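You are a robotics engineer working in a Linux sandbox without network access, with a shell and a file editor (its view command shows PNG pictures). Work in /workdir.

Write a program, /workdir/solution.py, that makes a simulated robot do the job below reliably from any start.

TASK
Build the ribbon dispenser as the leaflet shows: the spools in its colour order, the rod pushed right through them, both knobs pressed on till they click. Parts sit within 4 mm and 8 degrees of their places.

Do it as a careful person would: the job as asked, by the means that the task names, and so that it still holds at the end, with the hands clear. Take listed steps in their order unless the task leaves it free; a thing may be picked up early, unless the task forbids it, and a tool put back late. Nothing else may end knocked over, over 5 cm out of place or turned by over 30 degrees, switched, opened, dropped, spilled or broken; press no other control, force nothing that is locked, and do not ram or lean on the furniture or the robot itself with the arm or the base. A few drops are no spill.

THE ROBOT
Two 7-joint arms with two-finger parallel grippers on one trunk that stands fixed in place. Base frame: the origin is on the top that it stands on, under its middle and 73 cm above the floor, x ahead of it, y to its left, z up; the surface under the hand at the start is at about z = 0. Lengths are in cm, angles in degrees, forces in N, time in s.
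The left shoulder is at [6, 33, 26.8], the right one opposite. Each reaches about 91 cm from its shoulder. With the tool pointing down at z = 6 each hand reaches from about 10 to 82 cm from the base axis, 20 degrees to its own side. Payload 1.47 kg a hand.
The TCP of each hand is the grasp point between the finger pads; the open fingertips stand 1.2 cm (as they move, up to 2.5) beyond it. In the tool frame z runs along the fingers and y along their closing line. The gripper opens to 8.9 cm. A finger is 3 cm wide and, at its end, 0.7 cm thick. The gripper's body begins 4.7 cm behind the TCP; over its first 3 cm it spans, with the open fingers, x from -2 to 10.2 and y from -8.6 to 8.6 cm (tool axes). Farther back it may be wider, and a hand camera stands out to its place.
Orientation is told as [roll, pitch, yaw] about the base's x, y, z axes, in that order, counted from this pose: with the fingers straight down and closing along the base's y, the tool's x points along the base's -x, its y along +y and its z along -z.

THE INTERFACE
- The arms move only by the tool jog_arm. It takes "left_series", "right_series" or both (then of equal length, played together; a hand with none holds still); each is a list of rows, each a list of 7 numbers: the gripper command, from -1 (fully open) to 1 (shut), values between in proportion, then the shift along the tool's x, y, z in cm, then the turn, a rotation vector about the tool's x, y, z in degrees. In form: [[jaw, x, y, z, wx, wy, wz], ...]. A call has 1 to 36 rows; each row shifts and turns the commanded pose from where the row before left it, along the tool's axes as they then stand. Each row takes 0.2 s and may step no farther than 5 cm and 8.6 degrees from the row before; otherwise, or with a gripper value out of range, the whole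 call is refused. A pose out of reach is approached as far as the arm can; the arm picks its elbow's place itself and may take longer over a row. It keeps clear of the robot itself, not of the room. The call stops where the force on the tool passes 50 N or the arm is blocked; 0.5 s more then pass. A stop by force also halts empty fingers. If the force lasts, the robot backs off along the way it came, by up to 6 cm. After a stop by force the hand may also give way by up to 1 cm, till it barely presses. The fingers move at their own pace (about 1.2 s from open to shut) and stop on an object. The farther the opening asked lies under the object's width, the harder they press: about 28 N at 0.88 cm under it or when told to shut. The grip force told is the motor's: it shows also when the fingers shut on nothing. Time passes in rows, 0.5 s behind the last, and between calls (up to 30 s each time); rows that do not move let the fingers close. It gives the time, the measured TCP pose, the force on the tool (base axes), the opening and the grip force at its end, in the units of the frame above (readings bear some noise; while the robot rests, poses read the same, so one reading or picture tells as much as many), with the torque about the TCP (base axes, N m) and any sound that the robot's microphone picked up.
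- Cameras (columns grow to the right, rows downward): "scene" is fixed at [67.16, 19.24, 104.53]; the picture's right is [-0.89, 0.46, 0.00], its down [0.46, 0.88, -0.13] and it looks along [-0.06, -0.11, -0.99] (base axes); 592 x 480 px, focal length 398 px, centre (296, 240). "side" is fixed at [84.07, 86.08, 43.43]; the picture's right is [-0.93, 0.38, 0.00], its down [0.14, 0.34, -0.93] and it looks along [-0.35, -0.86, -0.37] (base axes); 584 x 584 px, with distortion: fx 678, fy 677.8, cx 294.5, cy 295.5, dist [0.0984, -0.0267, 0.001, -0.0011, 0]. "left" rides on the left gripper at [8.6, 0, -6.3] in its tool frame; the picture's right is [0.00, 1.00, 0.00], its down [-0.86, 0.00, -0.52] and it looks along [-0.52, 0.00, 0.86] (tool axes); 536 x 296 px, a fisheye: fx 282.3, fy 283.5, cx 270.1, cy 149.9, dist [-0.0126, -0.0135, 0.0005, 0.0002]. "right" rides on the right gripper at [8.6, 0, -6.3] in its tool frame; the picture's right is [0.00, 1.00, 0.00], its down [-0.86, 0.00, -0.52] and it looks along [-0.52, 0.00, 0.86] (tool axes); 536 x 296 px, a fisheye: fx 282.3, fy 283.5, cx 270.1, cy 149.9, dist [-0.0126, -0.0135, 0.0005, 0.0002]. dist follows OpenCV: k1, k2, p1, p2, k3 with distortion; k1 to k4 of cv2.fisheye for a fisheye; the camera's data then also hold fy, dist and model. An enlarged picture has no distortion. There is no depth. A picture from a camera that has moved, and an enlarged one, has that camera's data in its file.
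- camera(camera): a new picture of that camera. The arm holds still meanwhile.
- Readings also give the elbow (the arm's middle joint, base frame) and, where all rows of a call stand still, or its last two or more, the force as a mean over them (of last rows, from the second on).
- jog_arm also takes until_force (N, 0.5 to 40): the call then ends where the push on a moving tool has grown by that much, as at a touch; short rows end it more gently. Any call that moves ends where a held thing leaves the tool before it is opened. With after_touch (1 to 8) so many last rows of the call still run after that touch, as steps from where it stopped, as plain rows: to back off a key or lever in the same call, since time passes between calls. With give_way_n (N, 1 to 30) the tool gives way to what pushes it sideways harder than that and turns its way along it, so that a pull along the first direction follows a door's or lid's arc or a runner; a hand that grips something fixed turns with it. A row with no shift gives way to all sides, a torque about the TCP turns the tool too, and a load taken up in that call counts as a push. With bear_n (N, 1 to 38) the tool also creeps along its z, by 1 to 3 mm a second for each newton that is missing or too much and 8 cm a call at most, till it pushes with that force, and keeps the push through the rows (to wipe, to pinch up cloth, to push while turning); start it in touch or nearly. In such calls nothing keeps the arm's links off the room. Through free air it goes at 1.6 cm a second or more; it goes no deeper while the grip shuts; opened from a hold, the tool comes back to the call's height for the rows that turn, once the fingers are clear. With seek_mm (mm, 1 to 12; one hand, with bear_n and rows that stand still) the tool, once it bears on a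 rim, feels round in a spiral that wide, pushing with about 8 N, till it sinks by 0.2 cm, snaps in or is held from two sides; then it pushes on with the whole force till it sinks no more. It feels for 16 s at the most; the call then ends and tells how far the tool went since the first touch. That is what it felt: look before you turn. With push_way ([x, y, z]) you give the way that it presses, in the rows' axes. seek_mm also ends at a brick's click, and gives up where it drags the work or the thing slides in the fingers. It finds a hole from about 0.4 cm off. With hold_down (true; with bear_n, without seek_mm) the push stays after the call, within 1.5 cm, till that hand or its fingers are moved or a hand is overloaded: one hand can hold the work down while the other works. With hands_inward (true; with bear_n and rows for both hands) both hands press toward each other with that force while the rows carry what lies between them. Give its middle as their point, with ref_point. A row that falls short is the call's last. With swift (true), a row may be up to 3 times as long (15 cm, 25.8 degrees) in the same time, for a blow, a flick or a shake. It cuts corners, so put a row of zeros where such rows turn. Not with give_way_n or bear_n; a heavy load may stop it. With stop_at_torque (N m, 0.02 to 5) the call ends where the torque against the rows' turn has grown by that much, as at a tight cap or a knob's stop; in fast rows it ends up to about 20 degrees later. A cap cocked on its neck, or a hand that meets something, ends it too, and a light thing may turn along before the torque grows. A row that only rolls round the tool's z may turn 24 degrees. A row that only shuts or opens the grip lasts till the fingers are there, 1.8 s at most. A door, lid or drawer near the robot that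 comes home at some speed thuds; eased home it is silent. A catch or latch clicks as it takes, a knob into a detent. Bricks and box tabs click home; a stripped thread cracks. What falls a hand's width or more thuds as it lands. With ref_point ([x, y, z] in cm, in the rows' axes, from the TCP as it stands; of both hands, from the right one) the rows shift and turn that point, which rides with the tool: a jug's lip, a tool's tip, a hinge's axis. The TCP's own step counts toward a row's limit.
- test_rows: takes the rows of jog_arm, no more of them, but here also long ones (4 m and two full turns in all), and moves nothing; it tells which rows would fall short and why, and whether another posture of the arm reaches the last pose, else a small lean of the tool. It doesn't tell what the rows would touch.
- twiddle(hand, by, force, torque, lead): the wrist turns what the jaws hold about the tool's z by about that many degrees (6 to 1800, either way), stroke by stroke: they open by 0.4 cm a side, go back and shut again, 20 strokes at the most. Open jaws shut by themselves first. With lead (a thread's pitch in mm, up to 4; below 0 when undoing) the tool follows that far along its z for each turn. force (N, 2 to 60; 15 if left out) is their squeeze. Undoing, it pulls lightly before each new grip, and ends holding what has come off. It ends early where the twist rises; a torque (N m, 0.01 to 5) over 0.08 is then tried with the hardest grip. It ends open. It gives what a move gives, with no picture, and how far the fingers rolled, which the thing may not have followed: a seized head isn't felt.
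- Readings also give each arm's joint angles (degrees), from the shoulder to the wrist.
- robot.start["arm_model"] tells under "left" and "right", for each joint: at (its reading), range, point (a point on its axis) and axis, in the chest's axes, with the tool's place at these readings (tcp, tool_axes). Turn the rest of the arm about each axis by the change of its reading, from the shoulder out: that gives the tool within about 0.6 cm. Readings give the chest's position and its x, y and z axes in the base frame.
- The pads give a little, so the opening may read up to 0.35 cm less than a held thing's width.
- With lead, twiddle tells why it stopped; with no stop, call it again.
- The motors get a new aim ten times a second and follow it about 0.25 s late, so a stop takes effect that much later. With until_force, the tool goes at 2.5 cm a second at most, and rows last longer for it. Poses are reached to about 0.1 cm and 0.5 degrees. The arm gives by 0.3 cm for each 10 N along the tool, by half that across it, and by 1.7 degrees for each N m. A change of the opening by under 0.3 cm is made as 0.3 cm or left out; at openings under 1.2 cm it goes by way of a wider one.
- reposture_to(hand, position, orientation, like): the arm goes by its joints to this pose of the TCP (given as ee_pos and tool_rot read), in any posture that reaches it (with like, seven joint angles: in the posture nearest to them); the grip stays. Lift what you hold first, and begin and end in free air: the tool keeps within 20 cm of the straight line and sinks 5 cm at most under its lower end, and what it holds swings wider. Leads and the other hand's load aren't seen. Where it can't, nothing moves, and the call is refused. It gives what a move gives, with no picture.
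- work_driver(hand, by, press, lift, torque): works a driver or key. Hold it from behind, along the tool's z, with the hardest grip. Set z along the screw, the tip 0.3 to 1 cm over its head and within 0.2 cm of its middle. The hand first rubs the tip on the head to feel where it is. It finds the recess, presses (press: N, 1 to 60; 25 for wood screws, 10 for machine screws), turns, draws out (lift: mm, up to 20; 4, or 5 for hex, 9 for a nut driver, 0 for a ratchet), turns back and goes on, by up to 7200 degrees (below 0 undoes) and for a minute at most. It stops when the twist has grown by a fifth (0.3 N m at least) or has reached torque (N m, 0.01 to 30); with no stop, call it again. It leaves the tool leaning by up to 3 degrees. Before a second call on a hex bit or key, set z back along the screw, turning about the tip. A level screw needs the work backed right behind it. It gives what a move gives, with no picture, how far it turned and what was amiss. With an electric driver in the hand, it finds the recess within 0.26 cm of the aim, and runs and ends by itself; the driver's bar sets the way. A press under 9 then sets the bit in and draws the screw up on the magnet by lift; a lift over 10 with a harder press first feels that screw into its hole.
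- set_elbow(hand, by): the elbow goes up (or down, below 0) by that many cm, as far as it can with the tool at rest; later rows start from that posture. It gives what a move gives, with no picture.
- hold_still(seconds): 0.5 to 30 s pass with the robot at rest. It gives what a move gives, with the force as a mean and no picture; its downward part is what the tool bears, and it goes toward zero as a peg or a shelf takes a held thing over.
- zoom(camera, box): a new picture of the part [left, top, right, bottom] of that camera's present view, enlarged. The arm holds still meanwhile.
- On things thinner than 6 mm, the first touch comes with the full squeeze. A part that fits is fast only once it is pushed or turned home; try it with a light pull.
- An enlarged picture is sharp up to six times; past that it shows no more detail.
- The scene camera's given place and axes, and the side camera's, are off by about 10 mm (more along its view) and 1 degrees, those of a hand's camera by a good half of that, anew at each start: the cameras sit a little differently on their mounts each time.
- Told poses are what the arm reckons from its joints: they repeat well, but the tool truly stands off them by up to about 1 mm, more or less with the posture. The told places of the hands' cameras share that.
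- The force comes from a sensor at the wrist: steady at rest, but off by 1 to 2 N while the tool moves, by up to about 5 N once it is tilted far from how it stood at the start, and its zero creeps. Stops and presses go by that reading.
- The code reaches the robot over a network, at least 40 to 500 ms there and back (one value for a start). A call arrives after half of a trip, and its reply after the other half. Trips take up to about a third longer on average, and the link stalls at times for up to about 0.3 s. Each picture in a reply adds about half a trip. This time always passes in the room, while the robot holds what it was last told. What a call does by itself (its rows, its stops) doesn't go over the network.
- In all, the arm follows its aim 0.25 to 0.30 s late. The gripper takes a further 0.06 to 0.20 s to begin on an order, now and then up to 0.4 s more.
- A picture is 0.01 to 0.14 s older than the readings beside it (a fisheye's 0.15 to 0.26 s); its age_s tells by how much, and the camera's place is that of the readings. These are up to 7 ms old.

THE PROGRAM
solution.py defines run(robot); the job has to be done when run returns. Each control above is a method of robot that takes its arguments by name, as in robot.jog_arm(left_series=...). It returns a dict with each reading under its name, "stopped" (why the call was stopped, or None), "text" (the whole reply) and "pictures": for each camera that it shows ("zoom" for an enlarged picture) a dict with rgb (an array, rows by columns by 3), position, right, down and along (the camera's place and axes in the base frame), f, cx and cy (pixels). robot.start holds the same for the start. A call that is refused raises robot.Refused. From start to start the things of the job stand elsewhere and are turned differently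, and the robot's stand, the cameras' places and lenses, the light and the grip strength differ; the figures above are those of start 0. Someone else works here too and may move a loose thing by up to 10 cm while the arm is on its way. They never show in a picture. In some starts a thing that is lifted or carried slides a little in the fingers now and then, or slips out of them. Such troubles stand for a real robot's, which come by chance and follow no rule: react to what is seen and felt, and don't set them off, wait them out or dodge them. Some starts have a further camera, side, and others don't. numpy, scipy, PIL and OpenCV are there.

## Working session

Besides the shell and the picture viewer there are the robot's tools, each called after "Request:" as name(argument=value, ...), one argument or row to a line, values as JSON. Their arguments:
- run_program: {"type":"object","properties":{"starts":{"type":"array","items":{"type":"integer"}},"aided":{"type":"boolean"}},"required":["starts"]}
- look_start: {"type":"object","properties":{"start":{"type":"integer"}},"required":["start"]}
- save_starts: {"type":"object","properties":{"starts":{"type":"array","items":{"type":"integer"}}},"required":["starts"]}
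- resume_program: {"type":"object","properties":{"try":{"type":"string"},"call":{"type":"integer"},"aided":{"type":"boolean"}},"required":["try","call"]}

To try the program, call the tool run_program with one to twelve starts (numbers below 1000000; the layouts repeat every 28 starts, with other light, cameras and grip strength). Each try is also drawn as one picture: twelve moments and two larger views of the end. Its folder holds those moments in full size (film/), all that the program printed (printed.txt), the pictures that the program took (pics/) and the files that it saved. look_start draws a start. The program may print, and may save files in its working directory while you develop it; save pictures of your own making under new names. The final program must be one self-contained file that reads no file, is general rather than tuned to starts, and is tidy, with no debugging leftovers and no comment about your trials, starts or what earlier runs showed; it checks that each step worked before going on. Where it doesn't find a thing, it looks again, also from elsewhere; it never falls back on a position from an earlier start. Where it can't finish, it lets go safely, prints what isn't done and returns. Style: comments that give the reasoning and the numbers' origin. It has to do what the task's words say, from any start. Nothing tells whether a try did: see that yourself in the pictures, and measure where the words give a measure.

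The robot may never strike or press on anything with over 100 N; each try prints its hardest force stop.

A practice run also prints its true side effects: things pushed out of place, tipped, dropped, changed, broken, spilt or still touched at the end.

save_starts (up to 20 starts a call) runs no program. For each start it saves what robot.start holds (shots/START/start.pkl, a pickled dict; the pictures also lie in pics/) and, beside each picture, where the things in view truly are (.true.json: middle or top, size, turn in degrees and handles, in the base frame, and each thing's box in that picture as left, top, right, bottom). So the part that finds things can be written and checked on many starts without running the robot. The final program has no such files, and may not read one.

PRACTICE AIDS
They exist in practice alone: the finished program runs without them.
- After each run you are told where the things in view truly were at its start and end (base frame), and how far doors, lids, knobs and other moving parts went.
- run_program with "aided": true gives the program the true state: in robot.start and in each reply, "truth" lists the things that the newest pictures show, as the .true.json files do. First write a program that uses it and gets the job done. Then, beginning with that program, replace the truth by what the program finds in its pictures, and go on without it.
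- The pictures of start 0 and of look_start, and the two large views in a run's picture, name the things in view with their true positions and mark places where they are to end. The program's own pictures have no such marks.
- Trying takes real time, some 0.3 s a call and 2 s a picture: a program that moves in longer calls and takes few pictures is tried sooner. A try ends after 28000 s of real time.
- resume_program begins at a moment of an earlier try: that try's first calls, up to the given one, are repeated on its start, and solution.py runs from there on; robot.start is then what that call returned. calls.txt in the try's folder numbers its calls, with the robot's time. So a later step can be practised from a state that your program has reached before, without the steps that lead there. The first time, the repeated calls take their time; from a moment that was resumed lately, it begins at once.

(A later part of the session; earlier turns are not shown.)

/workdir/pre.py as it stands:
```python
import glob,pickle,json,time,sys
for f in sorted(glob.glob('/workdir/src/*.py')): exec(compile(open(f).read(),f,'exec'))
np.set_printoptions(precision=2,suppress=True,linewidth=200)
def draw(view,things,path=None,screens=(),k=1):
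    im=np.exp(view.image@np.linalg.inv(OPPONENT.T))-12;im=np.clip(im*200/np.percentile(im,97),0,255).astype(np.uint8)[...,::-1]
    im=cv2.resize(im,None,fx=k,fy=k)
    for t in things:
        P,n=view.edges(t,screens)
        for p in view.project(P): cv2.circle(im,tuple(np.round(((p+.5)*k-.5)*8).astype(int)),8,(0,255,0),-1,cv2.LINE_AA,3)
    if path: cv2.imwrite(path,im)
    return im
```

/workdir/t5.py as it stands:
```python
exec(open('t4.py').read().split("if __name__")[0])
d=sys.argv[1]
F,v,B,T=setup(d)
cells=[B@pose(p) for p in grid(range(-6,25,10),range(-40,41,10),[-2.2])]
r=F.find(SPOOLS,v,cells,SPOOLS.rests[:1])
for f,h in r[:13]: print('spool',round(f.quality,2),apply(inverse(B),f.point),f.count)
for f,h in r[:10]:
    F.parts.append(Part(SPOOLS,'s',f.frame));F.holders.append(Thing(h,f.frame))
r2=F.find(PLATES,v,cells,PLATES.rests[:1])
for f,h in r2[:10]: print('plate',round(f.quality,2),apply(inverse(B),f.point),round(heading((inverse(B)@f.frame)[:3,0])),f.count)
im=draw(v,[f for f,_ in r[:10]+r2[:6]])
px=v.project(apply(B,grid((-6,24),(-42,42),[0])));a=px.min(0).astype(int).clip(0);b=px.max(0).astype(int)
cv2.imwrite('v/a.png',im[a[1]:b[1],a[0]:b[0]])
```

Request:
run_program(
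  starts=[0,12,13,14,16,17,18,19,20,21,22,23],
  aided=true,
)

```text
start 0: the program ran to its end; ended at 13 s after 14 calls; force stops 0; side effects: none; picture: runs/015_start0/film.png
truly, at the start (base frame, cm): dispenser end plate middle [44.0, -22.0, 4.7], turned 90.0 degrees; dispenser end plate middle [44.0, -16.0, 4.7], turned 90.0 degrees; red ribbon spool middle [57.3, -14.8, 4.0], turned 90.0 degrees; orange ribbon spool middle [57.3, 35.0, 4.0], turned 90.0 degrees; yellow ribbon spool middle [57.3, -23.2, 4.0], turned 90.0 degrees; green ribbon spool middle [57.3, 26.6, 4.0], turned 90.0 degrees; teal ribbon spool middle [57.3, -10.6, 4.0], turned 90.0 degrees; blue ribbon spool middle [57.3, 43.4, 4.0], turned 90.0 degrees; purple ribbon spool middle [57.3, -27.4, 4.0], turned 90.0 degrees; pink ribbon spool middle [57.3, 39.2, 4.0], turned 90.0 degrees; white ribbon spool middle [57.3, -19.0, 4.0], turned 90.0 degrees; black ribbon spool middle [57.3, 30.8, 4.0], turned 90.0 degrees; dispenser rod middle [53.9, 8.0, 3.1], turned 90.0 degrees; ribbon guide bar middle [60.0, 8.0, 1.6], turned 90.0 degrees; push-on knob middle [48.0, 30.0, 2.0], turned 90.0 degrees; push-on knob middle [48.0, 37.0, 2.0], turned 90.0 degrees
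truly, at the end (base frame, cm): dispenser end plate middle [44.0, -22.0, 4.7], turned 90.0 degrees; dispenser end plate middle [44.0, -16.0, 4.7], turned 90.0 degrees; red ribbon spool middle [57.3, -14.8, 4.0], turned 90.0 degrees; orange ribbon spool middle [57.3, 35.0, 4.0], turned 90.0 degrees; yellow ribbon spool middle [57.3, -23.2, 4.0], turned 90.0 degrees; green ribbon spool middle [57.3, 26.6, 4.0], turned 90.0 degrees; teal ribbon spool middle [57.3, -10.6, 4.0], turned 90.0 degrees; blue ribbon spool middle [57.3, 43.4, 4.0], turned 90.0 degrees; purple ribbon spool middle [57.3, -27.4, 4.0], turned 90.0 degrees; pink ribbon spool middle [57.3, 39.2, 4.0], turned 90.0 degrees; white ribbon spool middle [57.3, -19.0, 4.0], turned 90.0 degrees; black ribbon spool middle [57.3, 30.8, 4.0], turned 90.0 degrees; dispenser rod middle [53.9, 8.0, 3.1], turned 90.0 degrees; ribbon guide bar middle [60.0, 8.0, 1.6], turned 90.0 degrees; push-on knob middle [48.0, 30.0, 2.0], turned 90.0 degrees; push-on knob middle [48.0, 37.0, 2.0], turned 90.0 degrees

start 12: the program ran to its end; ended at 15 s after 14 calls; force stops 0; side effects: none; picture: runs/015_start12/film.png
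truly, at the start (base frame, cm): dispenser end plate middle [44.0, -32.0, 4.7], turned 90.0 degrees; dispenser end plate middle [44.0, -26.0, 4.7], turned 90.0 degrees; red ribbon spool middle [57.2, -24.8, 4.0], turned 90.0 degrees; orange ribbon spool middle [57.3, 25.0, 4.0], turned 90.0 degrees; yellow ribbon spool middle [57.2, -33.2, 4.0], turned 90.0 degrees; green ribbon spool middle [57.3, 16.6, 4.0], turned 90.0 degrees; teal ribbon spool middle [57.2, -20.6, 4.0], turned 90.0 degrees; blue ribbon spool middle [57.3, 33.4, 4.0], turned 90.0 degrees; purple ribbon spool middle [57.2, -37.4, 4.0], turned 90.0 degrees; pink ribbon spool middle [57.3, 29.2, 4.0], turned 90.0 degrees; white ribbon spool middle [57.2, -29.0, 4.0], turned 90.0 degrees; black ribbon spool middle [57.3, 20.8, 4.0], turned 90.0 degrees; dispenser rod middle [53.9, -2.1, 3.1], turned 90.0 degrees; ribbon guide bar middle [60.0, -2.0, 1.6], turned 90.0 degrees; push-on knob middle [48.0, 20.0, 2.0], turned 90.0 degrees; push-on knob middle [48.0, 27.0, 2.0], turned 90.0 degrees
truly, at the end (base frame, cm): dispenser end plate middle [44.0, -32.0, 4.7], turned 90.0 degrees; dispenser end plate middle [44.0, -26.0, 4.7], turned 90.0 degrees; red ribbon spool middle [57.2, -24.8, 4.0], turned 90.0 degrees; orange ribbon spool middle [57.3, 25.0, 4.0], turned 90.0 degrees; yellow ribbon spool middle [57.2, -33.2, 4.0], turned 90.0 degrees; green ribbon spool middle [57.3, 16.6, 4.0], turned 90.0 degrees; teal ribbon spool middle [57.2, -20.6, 4.0], turned 90.0 degrees; blue ribbon spool middle [57.3, 33.4, 4.0], turned 90.0 degrees; purple ribbon spool middle [57.2, -37.4, 4.0], turned 90.0 degrees; pink ribbon spool middle [57.3, 29.2, 4.0], turned 90.0 degrees; white ribbon spool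 middle [57.2, -29.0, 4.0], turned 90.0 degrees; black ribbon spool middle [57.3, 20.8, 4.0], turned 90.0 degrees; dispenser rod middle [53.9, -2.1, 3.1], turned 90.0 degrees; ribbon guide bar middle [60.0, -2.0, 1.6], turned 90.0 degrees; push-on knob middle [48.0, 20.0, 2.0], turned 90.0 degrees; push-on knob middle [48.0, 27.0, 2.0], turned 90.0 degrees

start 13: the program ran to its end; ended at 17 s after 14 calls; force stops 0; side effects: none; picture: runs/015_start13/film.png
truly, at the start (base frame, cm): dispenser end plate middle [44.0, -32.0, 4.7], turned 90.0 degrees; dispenser end plate middle [44.0, -26.0, 4.7], turned 90.0 degrees; red ribbon spool middle [57.3, -24.8, 4.0], turned 90.0 degrees; orange ribbon spool middle [57.3, 25.0, 4.0], turned 90.0 degrees; yellow ribbon spool middle [57.3, -33.2, 4.0], turned 90.0 degrees; green ribbon spool middle [57.3, 16.6, 4.0], turned 90.0 degrees; teal ribbon spool middle [57.3, -20.6, 4.0], turned 90.0 degrees; blue ribbon spool middle [57.3, 33.4, 4.0], turned 90.0 degrees; purple ribbon spool middle [57.3, -37.4, 4.0], turned 90.0 degrees; pink ribbon spool middle [57.3, 29.2, 4.0], turned 90.0 degrees; white ribbon spool middle [57.3, -29.0, 4.0], turned 90.0 degrees; black ribbon spool middle [57.3, 20.8, 4.0], turned 90.0 degrees; dispenser rod middle [53.9, -2.0, 3.1], turned 90.0 degrees; ribbon guide bar middle [60.0, -2.0, 1.6], turned 90.0 degrees; push-on knob middle [48.0, 20.0, 2.0], turned 90.0 degrees; push-on knob middle [48.0, 27.0, 2.0], turned 90.0 degrees
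truly, at the end (base frame, cm): dispenser end plate middle [44.0, -32.0, 4.7], turned 90.0 degrees; dispenser end plate middle [44.0, -26.0, 4.7], turned 90.0 degrees; red ribbon spool middle [57.3, -24.8, 4.0], turned 90.0 degrees; orange ribbon spool middle [57.3, 25.0, 4.0], turned 90.0 degrees; yellow ribbon spool middle [57.3, -33.2, 4.0], turned 90.0 degrees; green ribbon spool middle [57.3, 16.6, 4.0], turned 90.0 degrees; teal ribbon spool middle [57.3, -20.6, 4.0], turned 90.0 degrees; blue ribbon spool middle [57.3, 33.4, 4.0], turned 90.0 degrees; purple ribbon spool middle [57.3, -37.4, 4.0], turned 90.0 degrees; pink ribbon spool middle [57.3, 29.2, 4.0], turned 90.0 degrees; white ribbon spool middle [57.3, -29.0, 4.0], turned 90.0 degrees; black ribbon spool middle [57.3, 20.8, 4.0], turned 90.0 degrees; dispenser rod middle [53.9, -2.0, 3.1], turned 90.0 degrees; ribbon guide bar middle [60.0, -2.0, 1.6], turned 90.0 degrees; push-on knob middle [48.0, 20.0, 2.0], turned 90.0 degrees; push-on knob middle [48.0, 27.0, 2.0], turned 90.0 degrees

start 14: the program ran to its end; ended at 17 s after 15 calls; force stops 0; side effects: none; picture: runs/015_start14/film.png
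truly, at the start (base frame, cm): dispenser end plate middle [44.0, -32.0, 4.7], turned 90.0 degrees; dispenser end plate middle [44.0, -26.0, 4.7], turned 90.0 degrees; red ribbon spool middle [57.3, -24.8, 4.0], turned 90.0 degrees; orange ribbon spool middle [57.3, 25.0, 4.0], turned 90.0 degrees; yellow ribbon spool middle [57.3, -33.2, 4.0], turned 90.0 degrees; green ribbon spool middle [57.3, 16.6, 4.0], turned 90.0 degrees; teal ribbon spool middle [57.3, -20.6, 4.0], turned 90.0 degrees; blue ribbon spool middle [57.3, 33.4, 4.0], turned 90.0 degrees; purple ribbon spool middle [57.3, -37.4, 4.0], turned 90.0 degrees; pink ribbon spool middle [57.3, 29.2, 4.0], turned 90.0 degrees; white ribbon spool middle [57.3, -29.0, 4.0], turned 90.0 degrees; black ribbon spool middle [57.3, 20.8, 4.0], turned 90.0 degrees; dispenser rod middle [53.9, -2.0, 3.1], turned 90.0 degrees; ribbon guide bar middle [60.0, -2.0, 1.6], turned 90.0 degrees; push-on knob middle [48.0, 20.0, 2.0], turned 90.0 degrees; push-on knob middle [48.0, 27.0, 2.0], turned 90.0 degrees
truly, at the end (base frame, cm): dispenser end plate middle [44.0, -32.0, 4.7], turned 90.0 degrees; dispenser end plate middle [44.0, -26.0, 4.7], turned 90.0 degrees; red ribbon spool middle [57.3, -24.8, 4.0], turned 90.0 degrees; orange ribbon spool middle [57.3, 25.0, 4.0], turned 90.0 degrees; yellow ribbon spool middle [57.3, -33.2, 4.0], turned 90.0 degrees; green ribbon spool middle [57.3, 16.6, 4.0], turned 90.0 degrees; teal ribbon spool middle [57.3, -20.6, 4.0], turned 90.0 degrees; blue ribbon spool middle [57.3, 33.4, 4.0], turned 90.0 degrees; purple ribbon spool middle [57.3, -37.4, 4.0], turned 90.0 degrees; pink ribbon spool middle [57.3, 29.2, 4.0], turned 90.0 degrees; white ribbon spool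 middle [57.3, -29.0, 4.0], turned 90.0 degrees; black ribbon spool middle [57.3, 20.8, 4.0], turned 90.0 degrees; dispenser rod middle [53.9, -2.0, 3.1], turned 90.0 degrees; ribbon guide bar middle [60.0, -2.0, 1.6], turned 90.0 degrees; push-on knob middle [48.0, 20.0, 2.0], turned 90.0 degrees; push-on knob middle [48.0, 27.0, 2.0], turned 90.0 degrees

start 16: the program ran to its end; ended at 13 s after 14 calls; force stops 0; side effects: none; picture: runs/015_start16/film.png
truly, at the start (base frame, cm): dispenser end plate middle [44.0, -32.0, 4.7], turned 90.0 degrees; dispenser end plate middle [44.0, -26.0, 4.7], turned 90.0 degrees; red ribbon spool middle [57.2, -24.8, 4.0], turned 90.0 degrees; orange ribbon spool middle [57.3, 25.0, 4.0], turned 90.0 degrees; yellow ribbon spool middle [57.2, -33.2, 4.0], turned 90.0 degrees; green ribbon spool middle [57.3, 16.6, 4.0], turned 90.0 degrees; teal ribbon spool middle [57.2, -20.6, 4.0], turned 90.0 degrees; blue ribbon spool middle [57.3, 33.4, 4.0], turned 90.0 degrees; purple ribbon spool middle [57.2, -37.4, 4.0], turned 90.0 degrees; pink ribbon spool middle [57.3, 29.2, 4.0], turned 90.0 degrees; white ribbon spool middle [57.2, -29.0, 4.0], turned 90.0 degrees; black ribbon spool middle [57.3, 20.8, 4.0], turned 90.0 degrees; dispenser rod middle [53.9, -2.1, 3.1], turned 90.0 degrees; ribbon guide bar middle [60.0, -2.0, 1.6], turned 90.0 degrees; push-on knob middle [48.0, 20.0, 2.0], turned 90.0 degrees; push-on knob middle [48.0, 27.0, 2.0], turned 90.0 degrees
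truly, at the end (base frame, cm): dispenser end plate middle [44.0, -32.0, 4.7], turned 90.0 degrees; dispenser end plate middle [44.0, -26.0, 4.7], turned 90.0 degrees; red ribbon spool middle [57.2, -24.8, 4.0], turned 90.0 degrees; orange ribbon spool middle [57.3, 25.0, 4.0], turned 90.0 degrees; yellow ribbon spool middle [57.2, -33.2, 4.0], turned 90.0 degrees; green ribbon spool middle [57.3, 16.6, 4.0], turned 90.0 degrees; teal ribbon spool middle [57.2, -20.6, 4.0], turned 90.0 degrees; blue ribbon spool middle [57.3, 33.4, 4.0], turned 90.0 degrees; purple ribbon spool middle [57.2, -37.4, 4.0], turned 90.0 degrees; pink ribbon spool middle [57.3, 29.2, 4.0], turned 90.0 degrees; white ribbon spool middle [57.2, -29.0, 4.0], turned 90.0 degrees; black ribbon spool middle [57.3, 20.8, 4.0], turned 90.0 degrees; dispenser rod middle [53.9, -2.1, 3.1], turned 90.0 degrees; ribbon guide bar middle [60.0, -2.0, 1.6], turned 90.0 degrees; push-on knob middle [48.0, 20.0, 2.0], turned 90.0 degrees; push-on knob middle [48.0, 27.0, 2.0], turned 90.0 degrees

start 17: the program ran to its end; ended at 13 s after 14 calls; force stops 0; side effects: none; picture: runs/015_start17/film.png
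truly, at the start (base frame, cm): dispenser end plate middle [75.0, -41.0, 4.7], turned 135.0 degrees; dispenser end plate middle [70.8, -36.7, 4.7], turned 135.0 degrees; red ribbon spool middle [79.2, -26.5, 4.0], turned 135.0 degrees; orange ribbon spool middle [44.0, 8.7, 4.0], turned 135.0 degrees; yellow ribbon spool middle [85.2, -32.5, 4.0], turned 135.0 degrees; green ribbon spool middle [50.0, 2.7, 4.0], turned 135.0 degrees; teal ribbon spool middle [76.3, -23.5, 4.0], turned 135.0 degrees; blue ribbon spool middle [38.1, 14.6, 4.0], turned 135.0 degrees; purple ribbon spool middle [88.2, -35.4, 4.0], turned 135.0 degrees; pink ribbon spool middle [41.0, 11.7, 4.0], turned 135.0 degrees; white ribbon spool middle [82.2, -29.5, 4.0], turned 135.0 degrees; black ribbon spool middle [47.0, 5.7, 4.0], turned 135.0 degrees; dispenser rod middle [60.8, -12.8, 3.1], turned 135.0 degrees; ribbon guide bar middle [65.1, -8.5, 1.6], turned 135.0 degrees; push-on knob middle [41.0, -1.4, 2.0], turned 135.0 degrees; push-on knob middle [36.1, 3.5, 2.0], turned 135.0 degrees
truly, at the end (base frame, cm): dispenser end plate middle [75.0, -41.0, 4.7], turned 135.0 degrees; dispenser end plate middle [70.8, -36.7, 4.7], turned 135.0 degrees; red ribbon spool middle [79.2, -26.5, 4.0], turned 135.0 degrees; orange ribbon spool middle [44.0, 8.7, 4.0], turned 135.0 degrees; yellow ribbon spool middle [85.2, -32.5, 4.0], turned 135.0 degrees; green ribbon spool middle [50.0, 2.7, 4.0], turned 135.0 degrees; teal ribbon spool middle [76.3, -23.5, 4.0], turned 135.0 degrees; blue ribbon spool middle [38.1, 14.6, 4.0], turned 135.0 degrees; purple ribbon spool middle [88.2, -35.4, 4.0], turned 135.0 degrees; pink ribbon spool middle [41.0, 11.7, 4.0], turned 135.0 degrees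; white ribbon spool middle [82.2, -29.5, 4.0], turned 135.0 degrees; black ribbon spool middle [47.0, 5.7, 4.0], turned 135.0 degrees; dispenser rod middle [60.8, -12.8, 3.1], turned 135.0 degrees; ribbon guide bar middle [65.1, -8.5, 1.6], turned 135.0 degrees; push-on knob middle [41.0, -1.4, 2.0], turned 135.0 degrees; push-on knob middle [36.1, 3.5, 2.0], turned 135.0 degrees

start 18: the program ran to its end; ended at 16 s after 14 calls; force stops 0; side effects: none; picture: runs/015_start18/film.png
truly, at the start (base frame, cm): dispenser end plate middle [44.0, -32.0, 4.7], turned 90.0 degrees; dispenser end plate middle [44.0, -26.0, 4.7], turned 90.0 degrees; red ribbon spool middle [57.3, -24.8, 4.0], turned 90.0 degrees; orange ribbon spool middle [57.3, 25.0, 4.0], turned 90.0 degrees; yellow ribbon spool middle [57.3, -33.2, 4.0], turned 90.0 degrees; green ribbon spool middle [57.3, 16.6, 4.0], turned 90.0 degrees; teal ribbon spool middle [57.3, -20.6, 4.0], turned 90.0 degrees; blue ribbon spool middle [57.3, 33.4, 4.0], turned 90.0 degrees; purple ribbon spool middle [57.3, -37.4, 4.0], turned 90.0 degrees; pink ribbon spool middle [57.3, 29.2, 4.0], turned 90.0 degrees; white ribbon spool middle [57.3, -29.0, 4.0], turned 90.0 degrees; black ribbon spool middle [57.3, 20.8, 4.0], turned 90.0 degrees; dispenser rod middle [53.9, -2.0, 3.1], turned 90.0 degrees; ribbon guide bar middle [60.0, -2.0, 1.6], turned 90.0 degrees; push-on knob middle [48.0, 20.0, 2.0], turned 90.0 degrees; push-on knob middle [48.0, 27.0, 2.0], turned 90.0 degrees
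truly, at the end (base frame, cm): dispenser end plate middle [44.0, -32.0, 4.7], turned 90.0 degrees; dispenser end plate middle [44.0, -26.0, 4.7], turned 90.0 degrees; red ribbon spool middle [57.3, -24.8, 4.0], turned 90.0 degrees; orange ribbon spool middle [57.3, 25.0, 4.0], turned 90.0 degrees; yellow ribbon spool middle [57.3, -33.2, 4.0], turned 90.0 degrees; green ribbon spool middle [57.3, 16.6, 4.0], turned 90.0 degrees; teal ribbon spool middle [57.3, -20.6, 4.0], turned 90.0 degrees; blue ribbon spool middle [57.3, 33.4, 4.0], turned 90.0 degrees; purple ribbon spool middle [57.3, -37.4, 4.0], turned 90.0 degrees; pink ribbon spool middle [57.3, 29.2, 4.0], turned 90.0 degrees; white ribbon spool middle [57.3, -29.0, 4.0], turned 90.0 degrees; black ribbon spool middle [57.3, 20.8, 4.0], turned 90.0 degrees; dispenser rod middle [53.9, -2.0, 3.1], turned 90.0 degrees; ribbon guide bar middle [60.0, -2.0, 1.6], turned 90.0 degrees; push-on knob middle [48.0, 20.0, 2.0], turned 90.0 degrees; push-on knob middle [48.0, 27.0, 2.0], turned 90.0 degrees

start 19: the program ran to its end; ended at 16 s after 15 calls; force stops 0; side effects: none; picture: runs/015_start19/film.png
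truly, at the start (base frame, cm): dispenser end plate middle [44.0, -32.0, 4.7], turned 90.0 degrees; dispenser end plate middle [44.0, -26.0, 4.7], turned 90.0 degrees; red ribbon spool middle [57.2, -24.8, 4.0], turned 90.0 degrees; orange ribbon spool middle [57.3, 25.0, 4.0], turned 90.0 degrees; yellow ribbon spool middle [57.2, -33.2, 4.0], turned 90.0 degrees; green ribbon spool middle [57.3, 16.6, 4.0], turned 90.0 degrees; teal ribbon spool middle [57.2, -20.6, 4.0], turned 90.0 degrees; blue ribbon spool middle [57.3, 33.4, 4.0], turned 90.0 degrees; purple ribbon spool middle [57.2, -37.4, 4.0], turned 90.0 degrees; pink ribbon spool middle [57.3, 29.2, 4.0], turned 90.0 degrees; white ribbon spool middle [57.2, -29.0, 4.0], turned 90.0 degrees; black ribbon spool middle [57.3, 20.8, 4.0], turned 90.0 degrees; dispenser rod middle [53.9, -2.1, 3.1], turned 90.0 degrees; ribbon guide bar middle [60.0, -2.0, 1.6], turned 90.0 degrees; push-on knob middle [48.0, 20.0, 2.0], turned 90.0 degrees; push-on knob middle [48.0, 27.0, 2.0], turned 90.0 degrees
truly, at the end (base frame, cm): dispenser end plate middle [44.0, -32.0, 4.7], turned 90.0 degrees; dispenser end plate middle [44.0, -26.0, 4.7], turned 90.0 degrees; red ribbon spool middle [57.2, -24.8, 4.0], turned 90.0 degrees; orange ribbon spool middle [57.3, 25.0, 4.0], turned 90.0 degrees; yellow ribbon spool middle [57.2, -33.2, 4.0], turned 90.0 degrees; green ribbon spool middle [57.3, 16.6, 4.0], turned 90.0 degrees; teal ribbon spool middle [57.2, -20.6, 4.0], turned 90.0 degrees; blue ribbon spool middle [57.3, 33.4, 4.0], turned 90.0 degrees; purple ribbon spool middle [57.2, -37.4, 4.0], turned 90.0 degrees; pink ribbon spool middle [57.3, 29.2, 4.0], turned 90.0 degrees; white ribbon spool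 middle [57.2, -29.0, 4.0], turned 90.0 degrees; black ribbon spool middle [57.3, 20.8, 4.0], turned 90.0 degrees; dispenser rod middle [53.9, -2.1, 3.1], turned 90.0 degrees; ribbon guide bar middle [60.0, -2.0, 1.6], turned 90.0 degrees; push-on knob middle [48.0, 20.0, 2.0], turned 90.0 degrees; push-on knob middle [48.0, 27.0, 2.0], turned 90.0 degrees

start 20: the program ran to its end; ended at 16 s after 14 calls; force stops 0; side effects: none; picture: runs/015_start20/film.png
truly, at the start (base frame, cm): dispenser end plate middle [44.0, -32.0, 4.7], turned 90.0 degrees; dispenser end plate middle [44.0, -26.0, 4.7], turned 90.0 degrees; red ribbon spool middle [57.3, -24.8, 4.0], turned 90.0 degrees; orange ribbon spool middle [57.3, 25.0, 4.0], turned 90.0 degrees; yellow ribbon spool middle [57.3, -33.2, 4.0], turned 90.0 degrees; green ribbon spool middle [57.3, 16.6, 4.0], turned 90.0 degrees; teal ribbon spool middle [57.3, -20.6, 4.0], turned 90.0 degrees; blue ribbon spool middle [57.3, 33.4, 4.0], turned 90.0 degrees; purple ribbon spool middle [57.3, -37.4, 4.0], turned 90.0 degrees; pink ribbon spool middle [57.3, 29.2, 4.0], turned 90.0 degrees; white ribbon spool middle [57.3, -29.0, 4.0], turned 90.0 degrees; black ribbon spool middle [57.3, 20.8, 4.0], turned 90.0 degrees; dispenser rod middle [53.9, -2.0, 3.1], turned 90.0 degrees; ribbon guide bar middle [60.0, -2.0, 1.6], turned 90.0 degrees; push-on knob middle [48.0, 20.0, 2.0], turned 90.0 degrees; push-on knob middle [48.0, 27.0, 2.0], turned 90.0 degrees
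truly, at the end (base frame, cm): dispenser end plate middle [44.0, -32.0, 4.7], turned 90.0 degrees; dispenser end plate middle [44.0, -26.0, 4.7], turned 90.0 degrees; red ribbon spool middle [57.3, -24.8, 4.0], turned 90.0 degrees; orange ribbon spool middle [57.3, 25.0, 4.0], turned 90.0 degrees; yellow ribbon spool middle [57.3, -33.2, 4.0], turned 90.0 degrees; green ribbon spool middle [57.3, 16.6, 4.0], turned 90.0 degrees; teal ribbon spool middle [57.3, -20.6, 4.0], turned 90.0 degrees; blue ribbon spool middle [57.3, 33.4, 4.0], turned 90.0 degrees; purple ribbon spool middle [57.3, -37.4, 4.0], turned 90.0 degrees; pink ribbon spool middle [57.3, 29.2, 4.0], turned 90.0 degrees; white ribbon spool middle [57.3, -29.0, 4.0], turned 90.0 degrees; black ribbon spool middle [57.3, 20.8, 4.0], turned 90.0 degrees; dispenser rod middle [53.9, -2.0, 3.1], turned 90.0 degrees; ribbon guide bar middle [60.0, -2.0, 1.6], turned 90.0 degrees; push-on knob middle [48.0, 20.0, 2.0], turned 90.0 degrees; push-on knob middle [48.0, 27.0, 2.0], turned 90.0 degrees

start 21: the program ran to its end; ended at 25 s after 16 calls; force stops 0; side effects: none; picture: runs/015_start21/film.png
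truly, at the start (base frame, cm): dispenser end plate middle [44.0, -32.0, 4.7], turned 90.0 degrees; dispenser end plate middle [44.0, -26.0, 4.7], turned 90.0 degrees; red ribbon spool middle [57.2, -24.8, 4.0], turned 90.0 degrees; orange ribbon spool middle [57.3, 25.0, 4.0], turned 90.0 degrees; yellow ribbon spool middle [57.2, -33.2, 4.0], turned 90.0 degrees; green ribbon spool middle [57.3, 16.6, 4.0], turned 90.0 degrees; teal ribbon spool middle [57.2, -20.6, 4.0], turned 90.0 degrees; blue ribbon spool middle [57.3, 33.4, 4.0], turned 90.0 degrees; purple ribbon spool middle [57.2, -37.4, 4.0], turned 90.0 degrees; pink ribbon spool middle [57.3, 29.2, 4.0], turned 90.0 degrees; white ribbon spool middle [57.2, -29.0, 4.0], turned 90.0 degrees; black ribbon spool middle [57.3, 20.8, 4.0], turned 90.0 degrees; dispenser rod middle [53.9, -2.1, 3.1], turned 90.0 degrees; ribbon guide bar middle [60.0, -2.0, 1.6], turned 90.0 degrees; push-on knob middle [48.0, 20.0, 2.0], turned 90.0 degrees; push-on knob middle [48.0, 27.0, 2.0], turned 90.0 degrees
truly, at the end (base frame, cm): dispenser end plate middle [44.0, -32.0, 4.7], turned 90.0 degrees; dispenser end plate middle [44.0, -26.0, 4.7], turned 90.0 degrees; red ribbon spool middle [57.2, -24.8, 4.0], turned 90.0 degrees; orange ribbon spool middle [57.3, 25.0, 4.0], turned 90.0 degrees; yellow ribbon spool middle [57.2, -33.2, 4.0], turned 90.0 degrees; green ribbon spool middle [57.3, 16.6, 4.0], turned 90.0 degrees; teal ribbon spool middle [57.2, -20.6, 4.0], turned 90.0 degrees; blue ribbon spool middle [57.3, 33.4, 4.0], turned 90.0 degrees; purple ribbon spool middle [57.2, -37.4, 4.0], turned 90.0 degrees; pink ribbon spool middle [57.3, 29.2, 4.0], turned 90.0 degrees; white ribbon spool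 middle [57.2, -29.0, 4.0], turned 90.0 degrees; black ribbon spool middle [57.3, 20.8, 4.0], turned 90.0 degrees; dispenser rod middle [53.9, -2.1, 3.1], turned 90.0 degrees; ribbon guide bar middle [60.0, -2.0, 1.6], turned 90.0 degrees; push-on knob middle [48.0, 20.0, 2.0], turned 90.0 degrees; push-on knob middle [48.0, 27.0, 2.0], turned 90.0 degrees

start 22: the program ran to its end; ended at 19 s after 14 calls; force stops 0; side effects: none; picture: runs/015_start22/film.png
truly, at the start (base frame, cm): dispenser end plate middle [44.0, -22.0, 4.7], turned 90.0 degrees; dispenser end plate middle [44.0, -16.0, 4.7], turned 90.0 degrees; red ribbon spool middle [57.2, -14.8, 4.0], turned 90.0 degrees; orange ribbon spool middle [57.3, 35.0, 4.0], turned 90.0 degrees; yellow ribbon spool middle [57.2, -23.2, 4.0], turned 90.0 degrees; green ribbon spool middle [57.3, 26.6, 4.0], turned 90.0 degrees; teal ribbon spool middle [57.3, -10.6, 4.0], turned 90.0 degrees; blue ribbon spool middle [57.3, 43.4, 4.0], turned 90.0 degrees; purple ribbon spool middle [57.2, -27.4, 4.0], turned 90.0 degrees; pink ribbon spool middle [57.3, 39.2, 4.0], turned 90.0 degrees; white ribbon spool middle [57.2, -19.0, 4.0], turned 90.0 degrees; black ribbon spool middle [57.3, 30.8, 4.0], turned 90.0 degrees; dispenser rod middle [53.9, 7.9, 3.1], turned 90.0 degrees; ribbon guide bar middle [60.0, 8.0, 1.6], turned 90.0 degrees; push-on knob middle [48.0, 30.0, 2.0], turned 90.0 degrees; push-on knob middle [48.0, 37.0, 2.0], turned 90.0 degrees
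truly, at the end (base frame, cm): dispenser end plate middle [44.0, -22.0, 4.7], turned 90.0 degrees; dispenser end plate middle [44.0, -16.0, 4.7], turned 90.0 degrees; red ribbon spool middle [57.2, -14.8, 4.0], turned 90.0 degrees; orange ribbon spool middle [57.3, 35.0, 4.0], turned 90.0 degrees; yellow ribbon spool middle [57.2, -23.2, 4.0], turned 90.0 degrees; green ribbon spool middle [57.3, 26.6, 4.0], turned 90.0 degrees; teal ribbon spool middle [57.3, -10.6, 4.0], turned 90.0 degrees; blue ribbon spool middle [57.3, 43.4, 4.0], turned 90.0 degrees; purple ribbon spool middle [57.2, -27.4, 4.0], turned 90.0 degrees; pink ribbon spool middle [57.3, 39.2, 4.0], turned 90.0 degrees; white ribbon spool middle [57.2, -19.0, 4.0], turned 90.0 degrees; black ribbon spool middle [57.3, 30.8, 4.0], turned 90.0 degrees; dispenser rod middle [53.9, 7.9, 3.1], turned 90.0 degrees; ribbon guide bar middle [60.0, 8.0, 1.6], turned 90.0 degrees; push-on knob middle [48.0, 30.0, 2.0], turned 90.0 degrees; push-on knob middle [48.0, 37.0, 2.0], turned 90.0 degrees

start 23: the program ran to its end; ended at 21 s after 16 calls; force stops 0; side effects: none; picture: runs/015_start23/film.png
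truly, at the start (base frame, cm): dispenser end plate middle [44.0, -32.0, 4.7], turned 90.0 degrees; dispenser end plate middle [44.0, -26.0, 4.7], turned 90.0 degrees; red ribbon spool middle [57.2, -24.8, 4.0], turned 90.0 degrees; orange ribbon spool middle [57.3, 25.0, 4.0], turned 90.0 degrees; yellow ribbon spool middle [57.2, -33.2, 4.0], turned 90.0 degrees; green ribbon spool middle [57.3, 16.6, 4.0], turned 90.0 degrees; teal ribbon spool middle [57.2, -20.6, 4.0], turned 90.0 degrees; blue ribbon spool middle [57.3, 33.4, 4.0], turned 90.0 degrees; purple ribbon spool middle [57.2, -37.4, 4.0], turned 90.0 degrees; pink ribbon spool middle [57.3, 29.2, 4.0], turned 90.0 degrees; white ribbon spool middle [57.2, -29.0, 4.0], turned 90.0 degrees; black ribbon spool middle [57.3, 20.8, 4.0], turned 90.0 degrees; dispenser rod middle [53.9, -2.1, 3.1], turned 90.0 degrees; ribbon guide bar middle [60.0, -2.0, 1.6], turned 90.0 degrees; push-on knob middle [48.0, 20.0, 2.0], turned 90.0 degrees; push-on knob middle [48.0, 27.0, 2.0], turned 90.0 degrees
truly, at the end (base frame, cm): dispenser end plate middle [44.0, -32.0, 4.7], turned 90.0 degrees; dispenser end plate middle [44.0, -26.0, 4.7], turned 90.0 degrees; red ribbon spool middle [57.2, -24.8, 4.0], turned 90.0 degrees; orange ribbon spool middle [57.3, 25.0, 4.0], turned 90.0 degrees; yellow ribbon spool middle [57.2, -33.2, 4.0], turned 90.0 degrees; green ribbon spool middle [57.3, 16.6, 4.0], turned 90.0 degrees; teal ribbon spool middle [57.2, -20.6, 4.0], turned 90.0 degrees; blue ribbon spool middle [57.3, 33.4, 4.0], turned 90.0 degrees; purple ribbon spool middle [57.2, -37.4, 4.0], turned 90.0 degrees; pink ribbon spool middle [57.3, 29.2, 4.0], turned 90.0 degrees; white ribbon spool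 middle [57.2, -29.0, 4.0], turned 90.0 degrees; black ribbon spool middle [57.3, 20.8, 4.0], turned 90.0 degrees; dispenser rod middle [53.9, -2.1, 3.1], turned 90.0 degrees; ribbon guide bar middle [60.0, -2.0, 1.6], turned 90.0 degrees; push-on knob middle [48.0, 20.0, 2.0], turned 90.0 degrees; push-on knob middle [48.0, 27.0, 2.0], turned 90.0 degrees
```

```bash
cd /workdir && python3 t5.py runs/015_start12
```

```text
spool 0.89 [16.21 35.4   0.69] 282
spool 0.86 [16.21 27.01  0.7 ] 284
spool 0.83 [16.21 31.2   0.69] 284
spool 0.83 [16.22 22.82  0.7 ] 284
spool 0.82 [ 16.22 -35.4    0.7 ] 284
spool 0.81 [16.21 18.62  0.7 ] 284
spool 0.78 [ 16.22 -31.2    0.7 ] 284
spool 0.74 [ 16.23 -22.79   0.71] 286
spool 0.68 [ 16.24 -18.58   0.7 ] 300
spool 0.59 [  1.38 -13.96   0.7 ] 302
spool 0.57 [ 16.23 -26.99   0.71] 284
spool 0.52 [-11.1  -16.38   0.7 ] 354
spool 0.46 [  3.99 -15.37   0.7 ] 289
plate 0.64 [  2.97 -29.99   1.29] 0 149
plate 0.61 [  2.98 -23.99   1.31] 0 149
plate 0.46 [ -0.88 -12.7    1.3 ] 0 143
plate 0.46 [  6.95 -14.79   1.3 ] 2 151
plate 0.43 [  4.15 -32.11   1.29] 169 150
plate 0.43 [ 1.96 11.69  1.31] -1 141
plate 0.4 [16.97 25.49  1.3 ] 170 150
plate 0.35 [28.   37.95  1.3 ] 90 149
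plate 0.35 [-0.95 -0.6   1.3 ] 61 145
plate 0.34 [19.57 -9.48  1.3 ] 100 155
```

View /workdir/v/a.png

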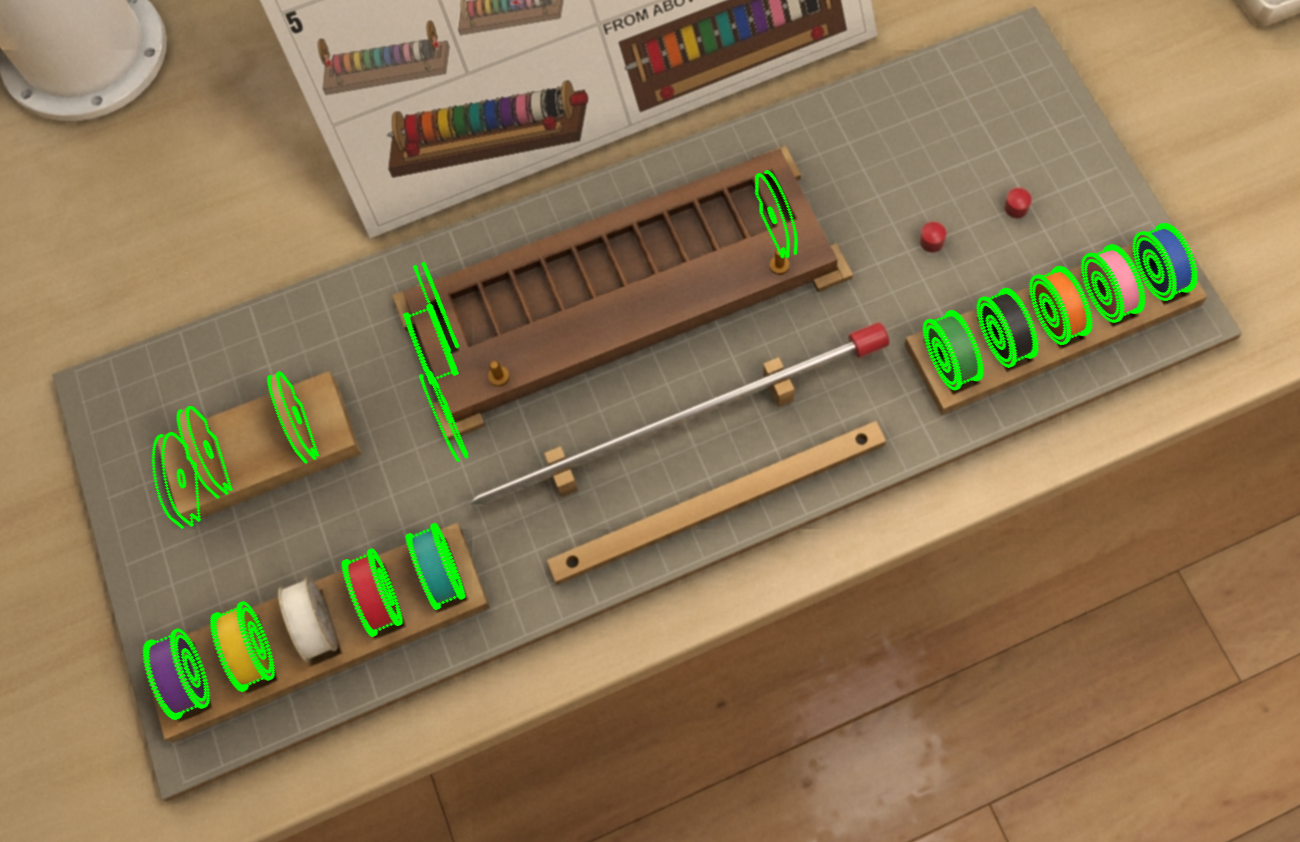

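```bash
cd /workdir
ls runs/014_start7; for s in 1 6 9 11 8 5; do echo "## $s"; grep -A60 "== bar" runs/014_start$s/log.txt | cut -c1-130 | grep -v "eased\|pressed\|straightened" | head -0; done; grep -l "== knob" runs/014*/log.txt; grep -A70 "== bar" runs/011_start2/log.txt | cut -c1-130 | grep -v "eased\|pressed\|straightened" | head -50
```

```text
calls.pkl
calls.txt
film
film.png
log.txt
pics
printed.txt
solution.py
## 1
## 6
## 9
## 11
## 8
## 5
runs/014_start3/log.txt
runs/014_start5/log.txt
runs/014_start6/log.txt
```

```bash
cd /workdir && for s in 1 5 6 8 9 10 11 15 3; do echo "## $s"; grep -A22 "== rod" runs/014_start$s/log.txt | grep " load\| rod \| push" | head -4 | cut -c1-140; done; cat an2.py
```

```text
## 1
== rod call 262 t 546.8 wall 769.59 {'camera': 5, 'jog_arm': 632, 'zoom': 49, 'hold_still': 55, 'reposture_to': 4} 55
plan rod left 3.31 (([ 0., -0.,  0.]), (-66.78244417068564)) (([ 0., -0.,  0.]), (-60.34866742736216)) 2036 2
measure rod (0.74, ([54.  , 10.76,  3.08]), ([ 0.1 ,  0.21, -0.02,  0.02, -0.  ,  0.34]))
 load 0.61 [ -0.1   -0.01  -0.06   0.01 -15.12  -0.04] 1.76 [-0.4  0.4 -1.2]
## 5
== rod call 266 t 528.4 wall 765.5 {'camera': 4, 'jog_arm': 620, 'reposture_to': 4, 'zoom': 54, 'hold_still': 58} 55
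plan rod left 3.6 (([ 0., -0.,  0.]), (-77.56467670197661)) (([ 0., -0.,  0.]), (-74.01162595446618)) 1882 2
measure rod (0.78, ([53.93, 20.75,  3.05]), ([ 0.03,  0.2 , -0.05,  0.  , -0.  , -0.28]))
 load 0.7 [ 0.03 -0.01 -0.06 -0.   -0.43 -0.08] 1.77 [-0.5  1.2 -1. ]
## 6
== rod call 271 t 515.2 wall 797.34 {'camera': 4, 'jog_arm': 660, 'reposture_to': 5, 'zoom': 51, 'hold_still': 51} 56
plan rod left 3.32 (([ 0., -0.,  0.]), (-66.77811008185749)) (([ 0., -0.,  0.]), (-60.45681446476908)) 2036 2
measure rod (0.83, ([53.92, 10.87,  3.05]), ([ 0.02,  0.32, -0.05,  0.02, -0.  , -0.51]))
 load 0.75 [-0.08 -0.03  0.07 -0.   -0.81 -0.09] 1.77 [-0.5  0.2 -0.5]
## 8
== rod call 268 t 540.9 wall 772.53 {'camera': 4, 'jog_arm': 635, 'reposture_to': 6, 'zoom': 49, 'hold_still': 53} 55
plan rod left 3.31 (([ 0., -0.,  0.]), (-66.76800753840894)) (([ 0., -0.,  0.]), (-60.25680815513847)) 2036 2
measure rod (0.8, ([53.92, 10.77,  3.01]), ([ 0.02,  0.22, -0.09,  0.01, -0.  , -0.41]))
 load 0.64 [-0.1   0.01  0.05  0.   -0.31 -0.03] 1.76 [-0.8 -0.5 -0.6]
## 9
== rod call 268 t 506.5 wall 753.83 {'camera': 4, 'jog_arm': 622, 'zoom': 44, 'hold_still': 51, 'reposture_to': 5} 56
plan rod left 3.32 (([ 0., -0.,  0.]), (-66.77811008185749)) (([ 0., -0.,  0.]), (-60.39063833822797)) 2036 2
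measure rod (0.76, ([53.95, 10.73,  3.04]), ([ 0.05,  0.18, -0.06,  0.01, -0.  ,  0.76]))
 load 0.78 [-0.15  0.01  0.1   0.   -0.66  0.07] 1.76 [-0.4 -0.5 -0.6]
## 10
== rod call 220 t 414.9 wall 596.57 {'camera': 14, 'jog_arm': 460, 'reposture_to': 3, 'zoom': 50, 'hold_still': 41} 57
plan rod left 2.73 (([ 0., -0.,  0.]), (-6.423336195947286)) (([ 0., -0.,  0.]), (6.667905309775421)) 2518 2
measure rod (0.79, ([51.83, -3.73,  3.04]), ([ 0.07,  0.1 , -0.06, -0.01,  0.  ,  0.48]))
 load 0.74 [ 0.21 -0.03 -0.18 -0.    2.15  0.08] 1.75 [ 0.1 -0.2 -0.9]
## 11
== rod call 268 t 522.8 wall 766.27 {'camera': 7, 'jog_arm': 631, 'zoom': 47, 'hold_still': 52, 'reposture_to': 3} 55
plan rod left 3.3 (([ 0., -0.,  0.]), (-66.88517518619334)) (([ 0., -0.,  0.]), (-60.21582808213056)) 2036 2
measure rod (0.77, ([53.91, 10.78,  3.04]), ([ 0.01,  0.13, -0.06,  0.02, -0.  , -0.07]))
 load 0.77 [ 0.06 -0.05 -0.05 -0.    0.91 -0.11] 1.76 [ 0.3  0.1 -0.3]
## 15
== rod call 259 t 480.0 wall 736.51 {'camera': 5, 'jog_arm': 610, 'reposture_to': 4, 'zoom': 44, 'hold_still': 47} 57
plan rod left 3.23 (([ 0., -0.,  0.]), (-57.454309134862655)) (([ 0., -0.,  0.]), (-49.538574697253665)) 2265 2
measure rod (0.78, ([53.99,  0.8 ,  3.02]), ([ 0.09,  0.25, -0.08,  0.01, -0.  ,  0.31]))
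 load 0.8 [ 0.2   0.02 -0.2   0.    2.16  0.11] 1.76 [ 0.5  0.  -0.8]
## 3
== rod call 199 t 415.3 wall 560.48 {'camera': 17, 'jog_arm': 419, 'zoom': 51, 'hold_still': 41, 'reposture_to': 4} 57
plan rod left 2.73 (([ 0., -0.,  0.]), (-6.443743728718431)) (([ 0., -0.,  0.]), (6.639152588777449)) 2518 2
measure rod (0.79, ([51.79, -3.78,  3.06]), ([ 0.01,  0.09, -0.04,  0.01, -0.  , -0.02]))
 load 0.69 [ 0.   -0.03  0.   -0.   -0.41 -0.12] 1.77 [-0.1  0.3 -0.4]
exec(open('pre.py').read())
def calls(d):
    f=open(d+'/calls.pkl','rb');C=[]
    while 1:
        try:C.append(pickle.load(f))
        except EOFError:return C
if __name__=='__main__':
  for d in sys.argv[1:]:
    for s in ('left','right'):
        for n,name,k,r in calls(d):
            if s+'_series' in k and len(k[s+'_series'])>15 and (n<100 or n>230 or '013' in d): print(n,s,np.round(r[s+'_ee_pos']),np.round(r[s+'_joint angles']),np.round(r[s+'_elbow']))
```

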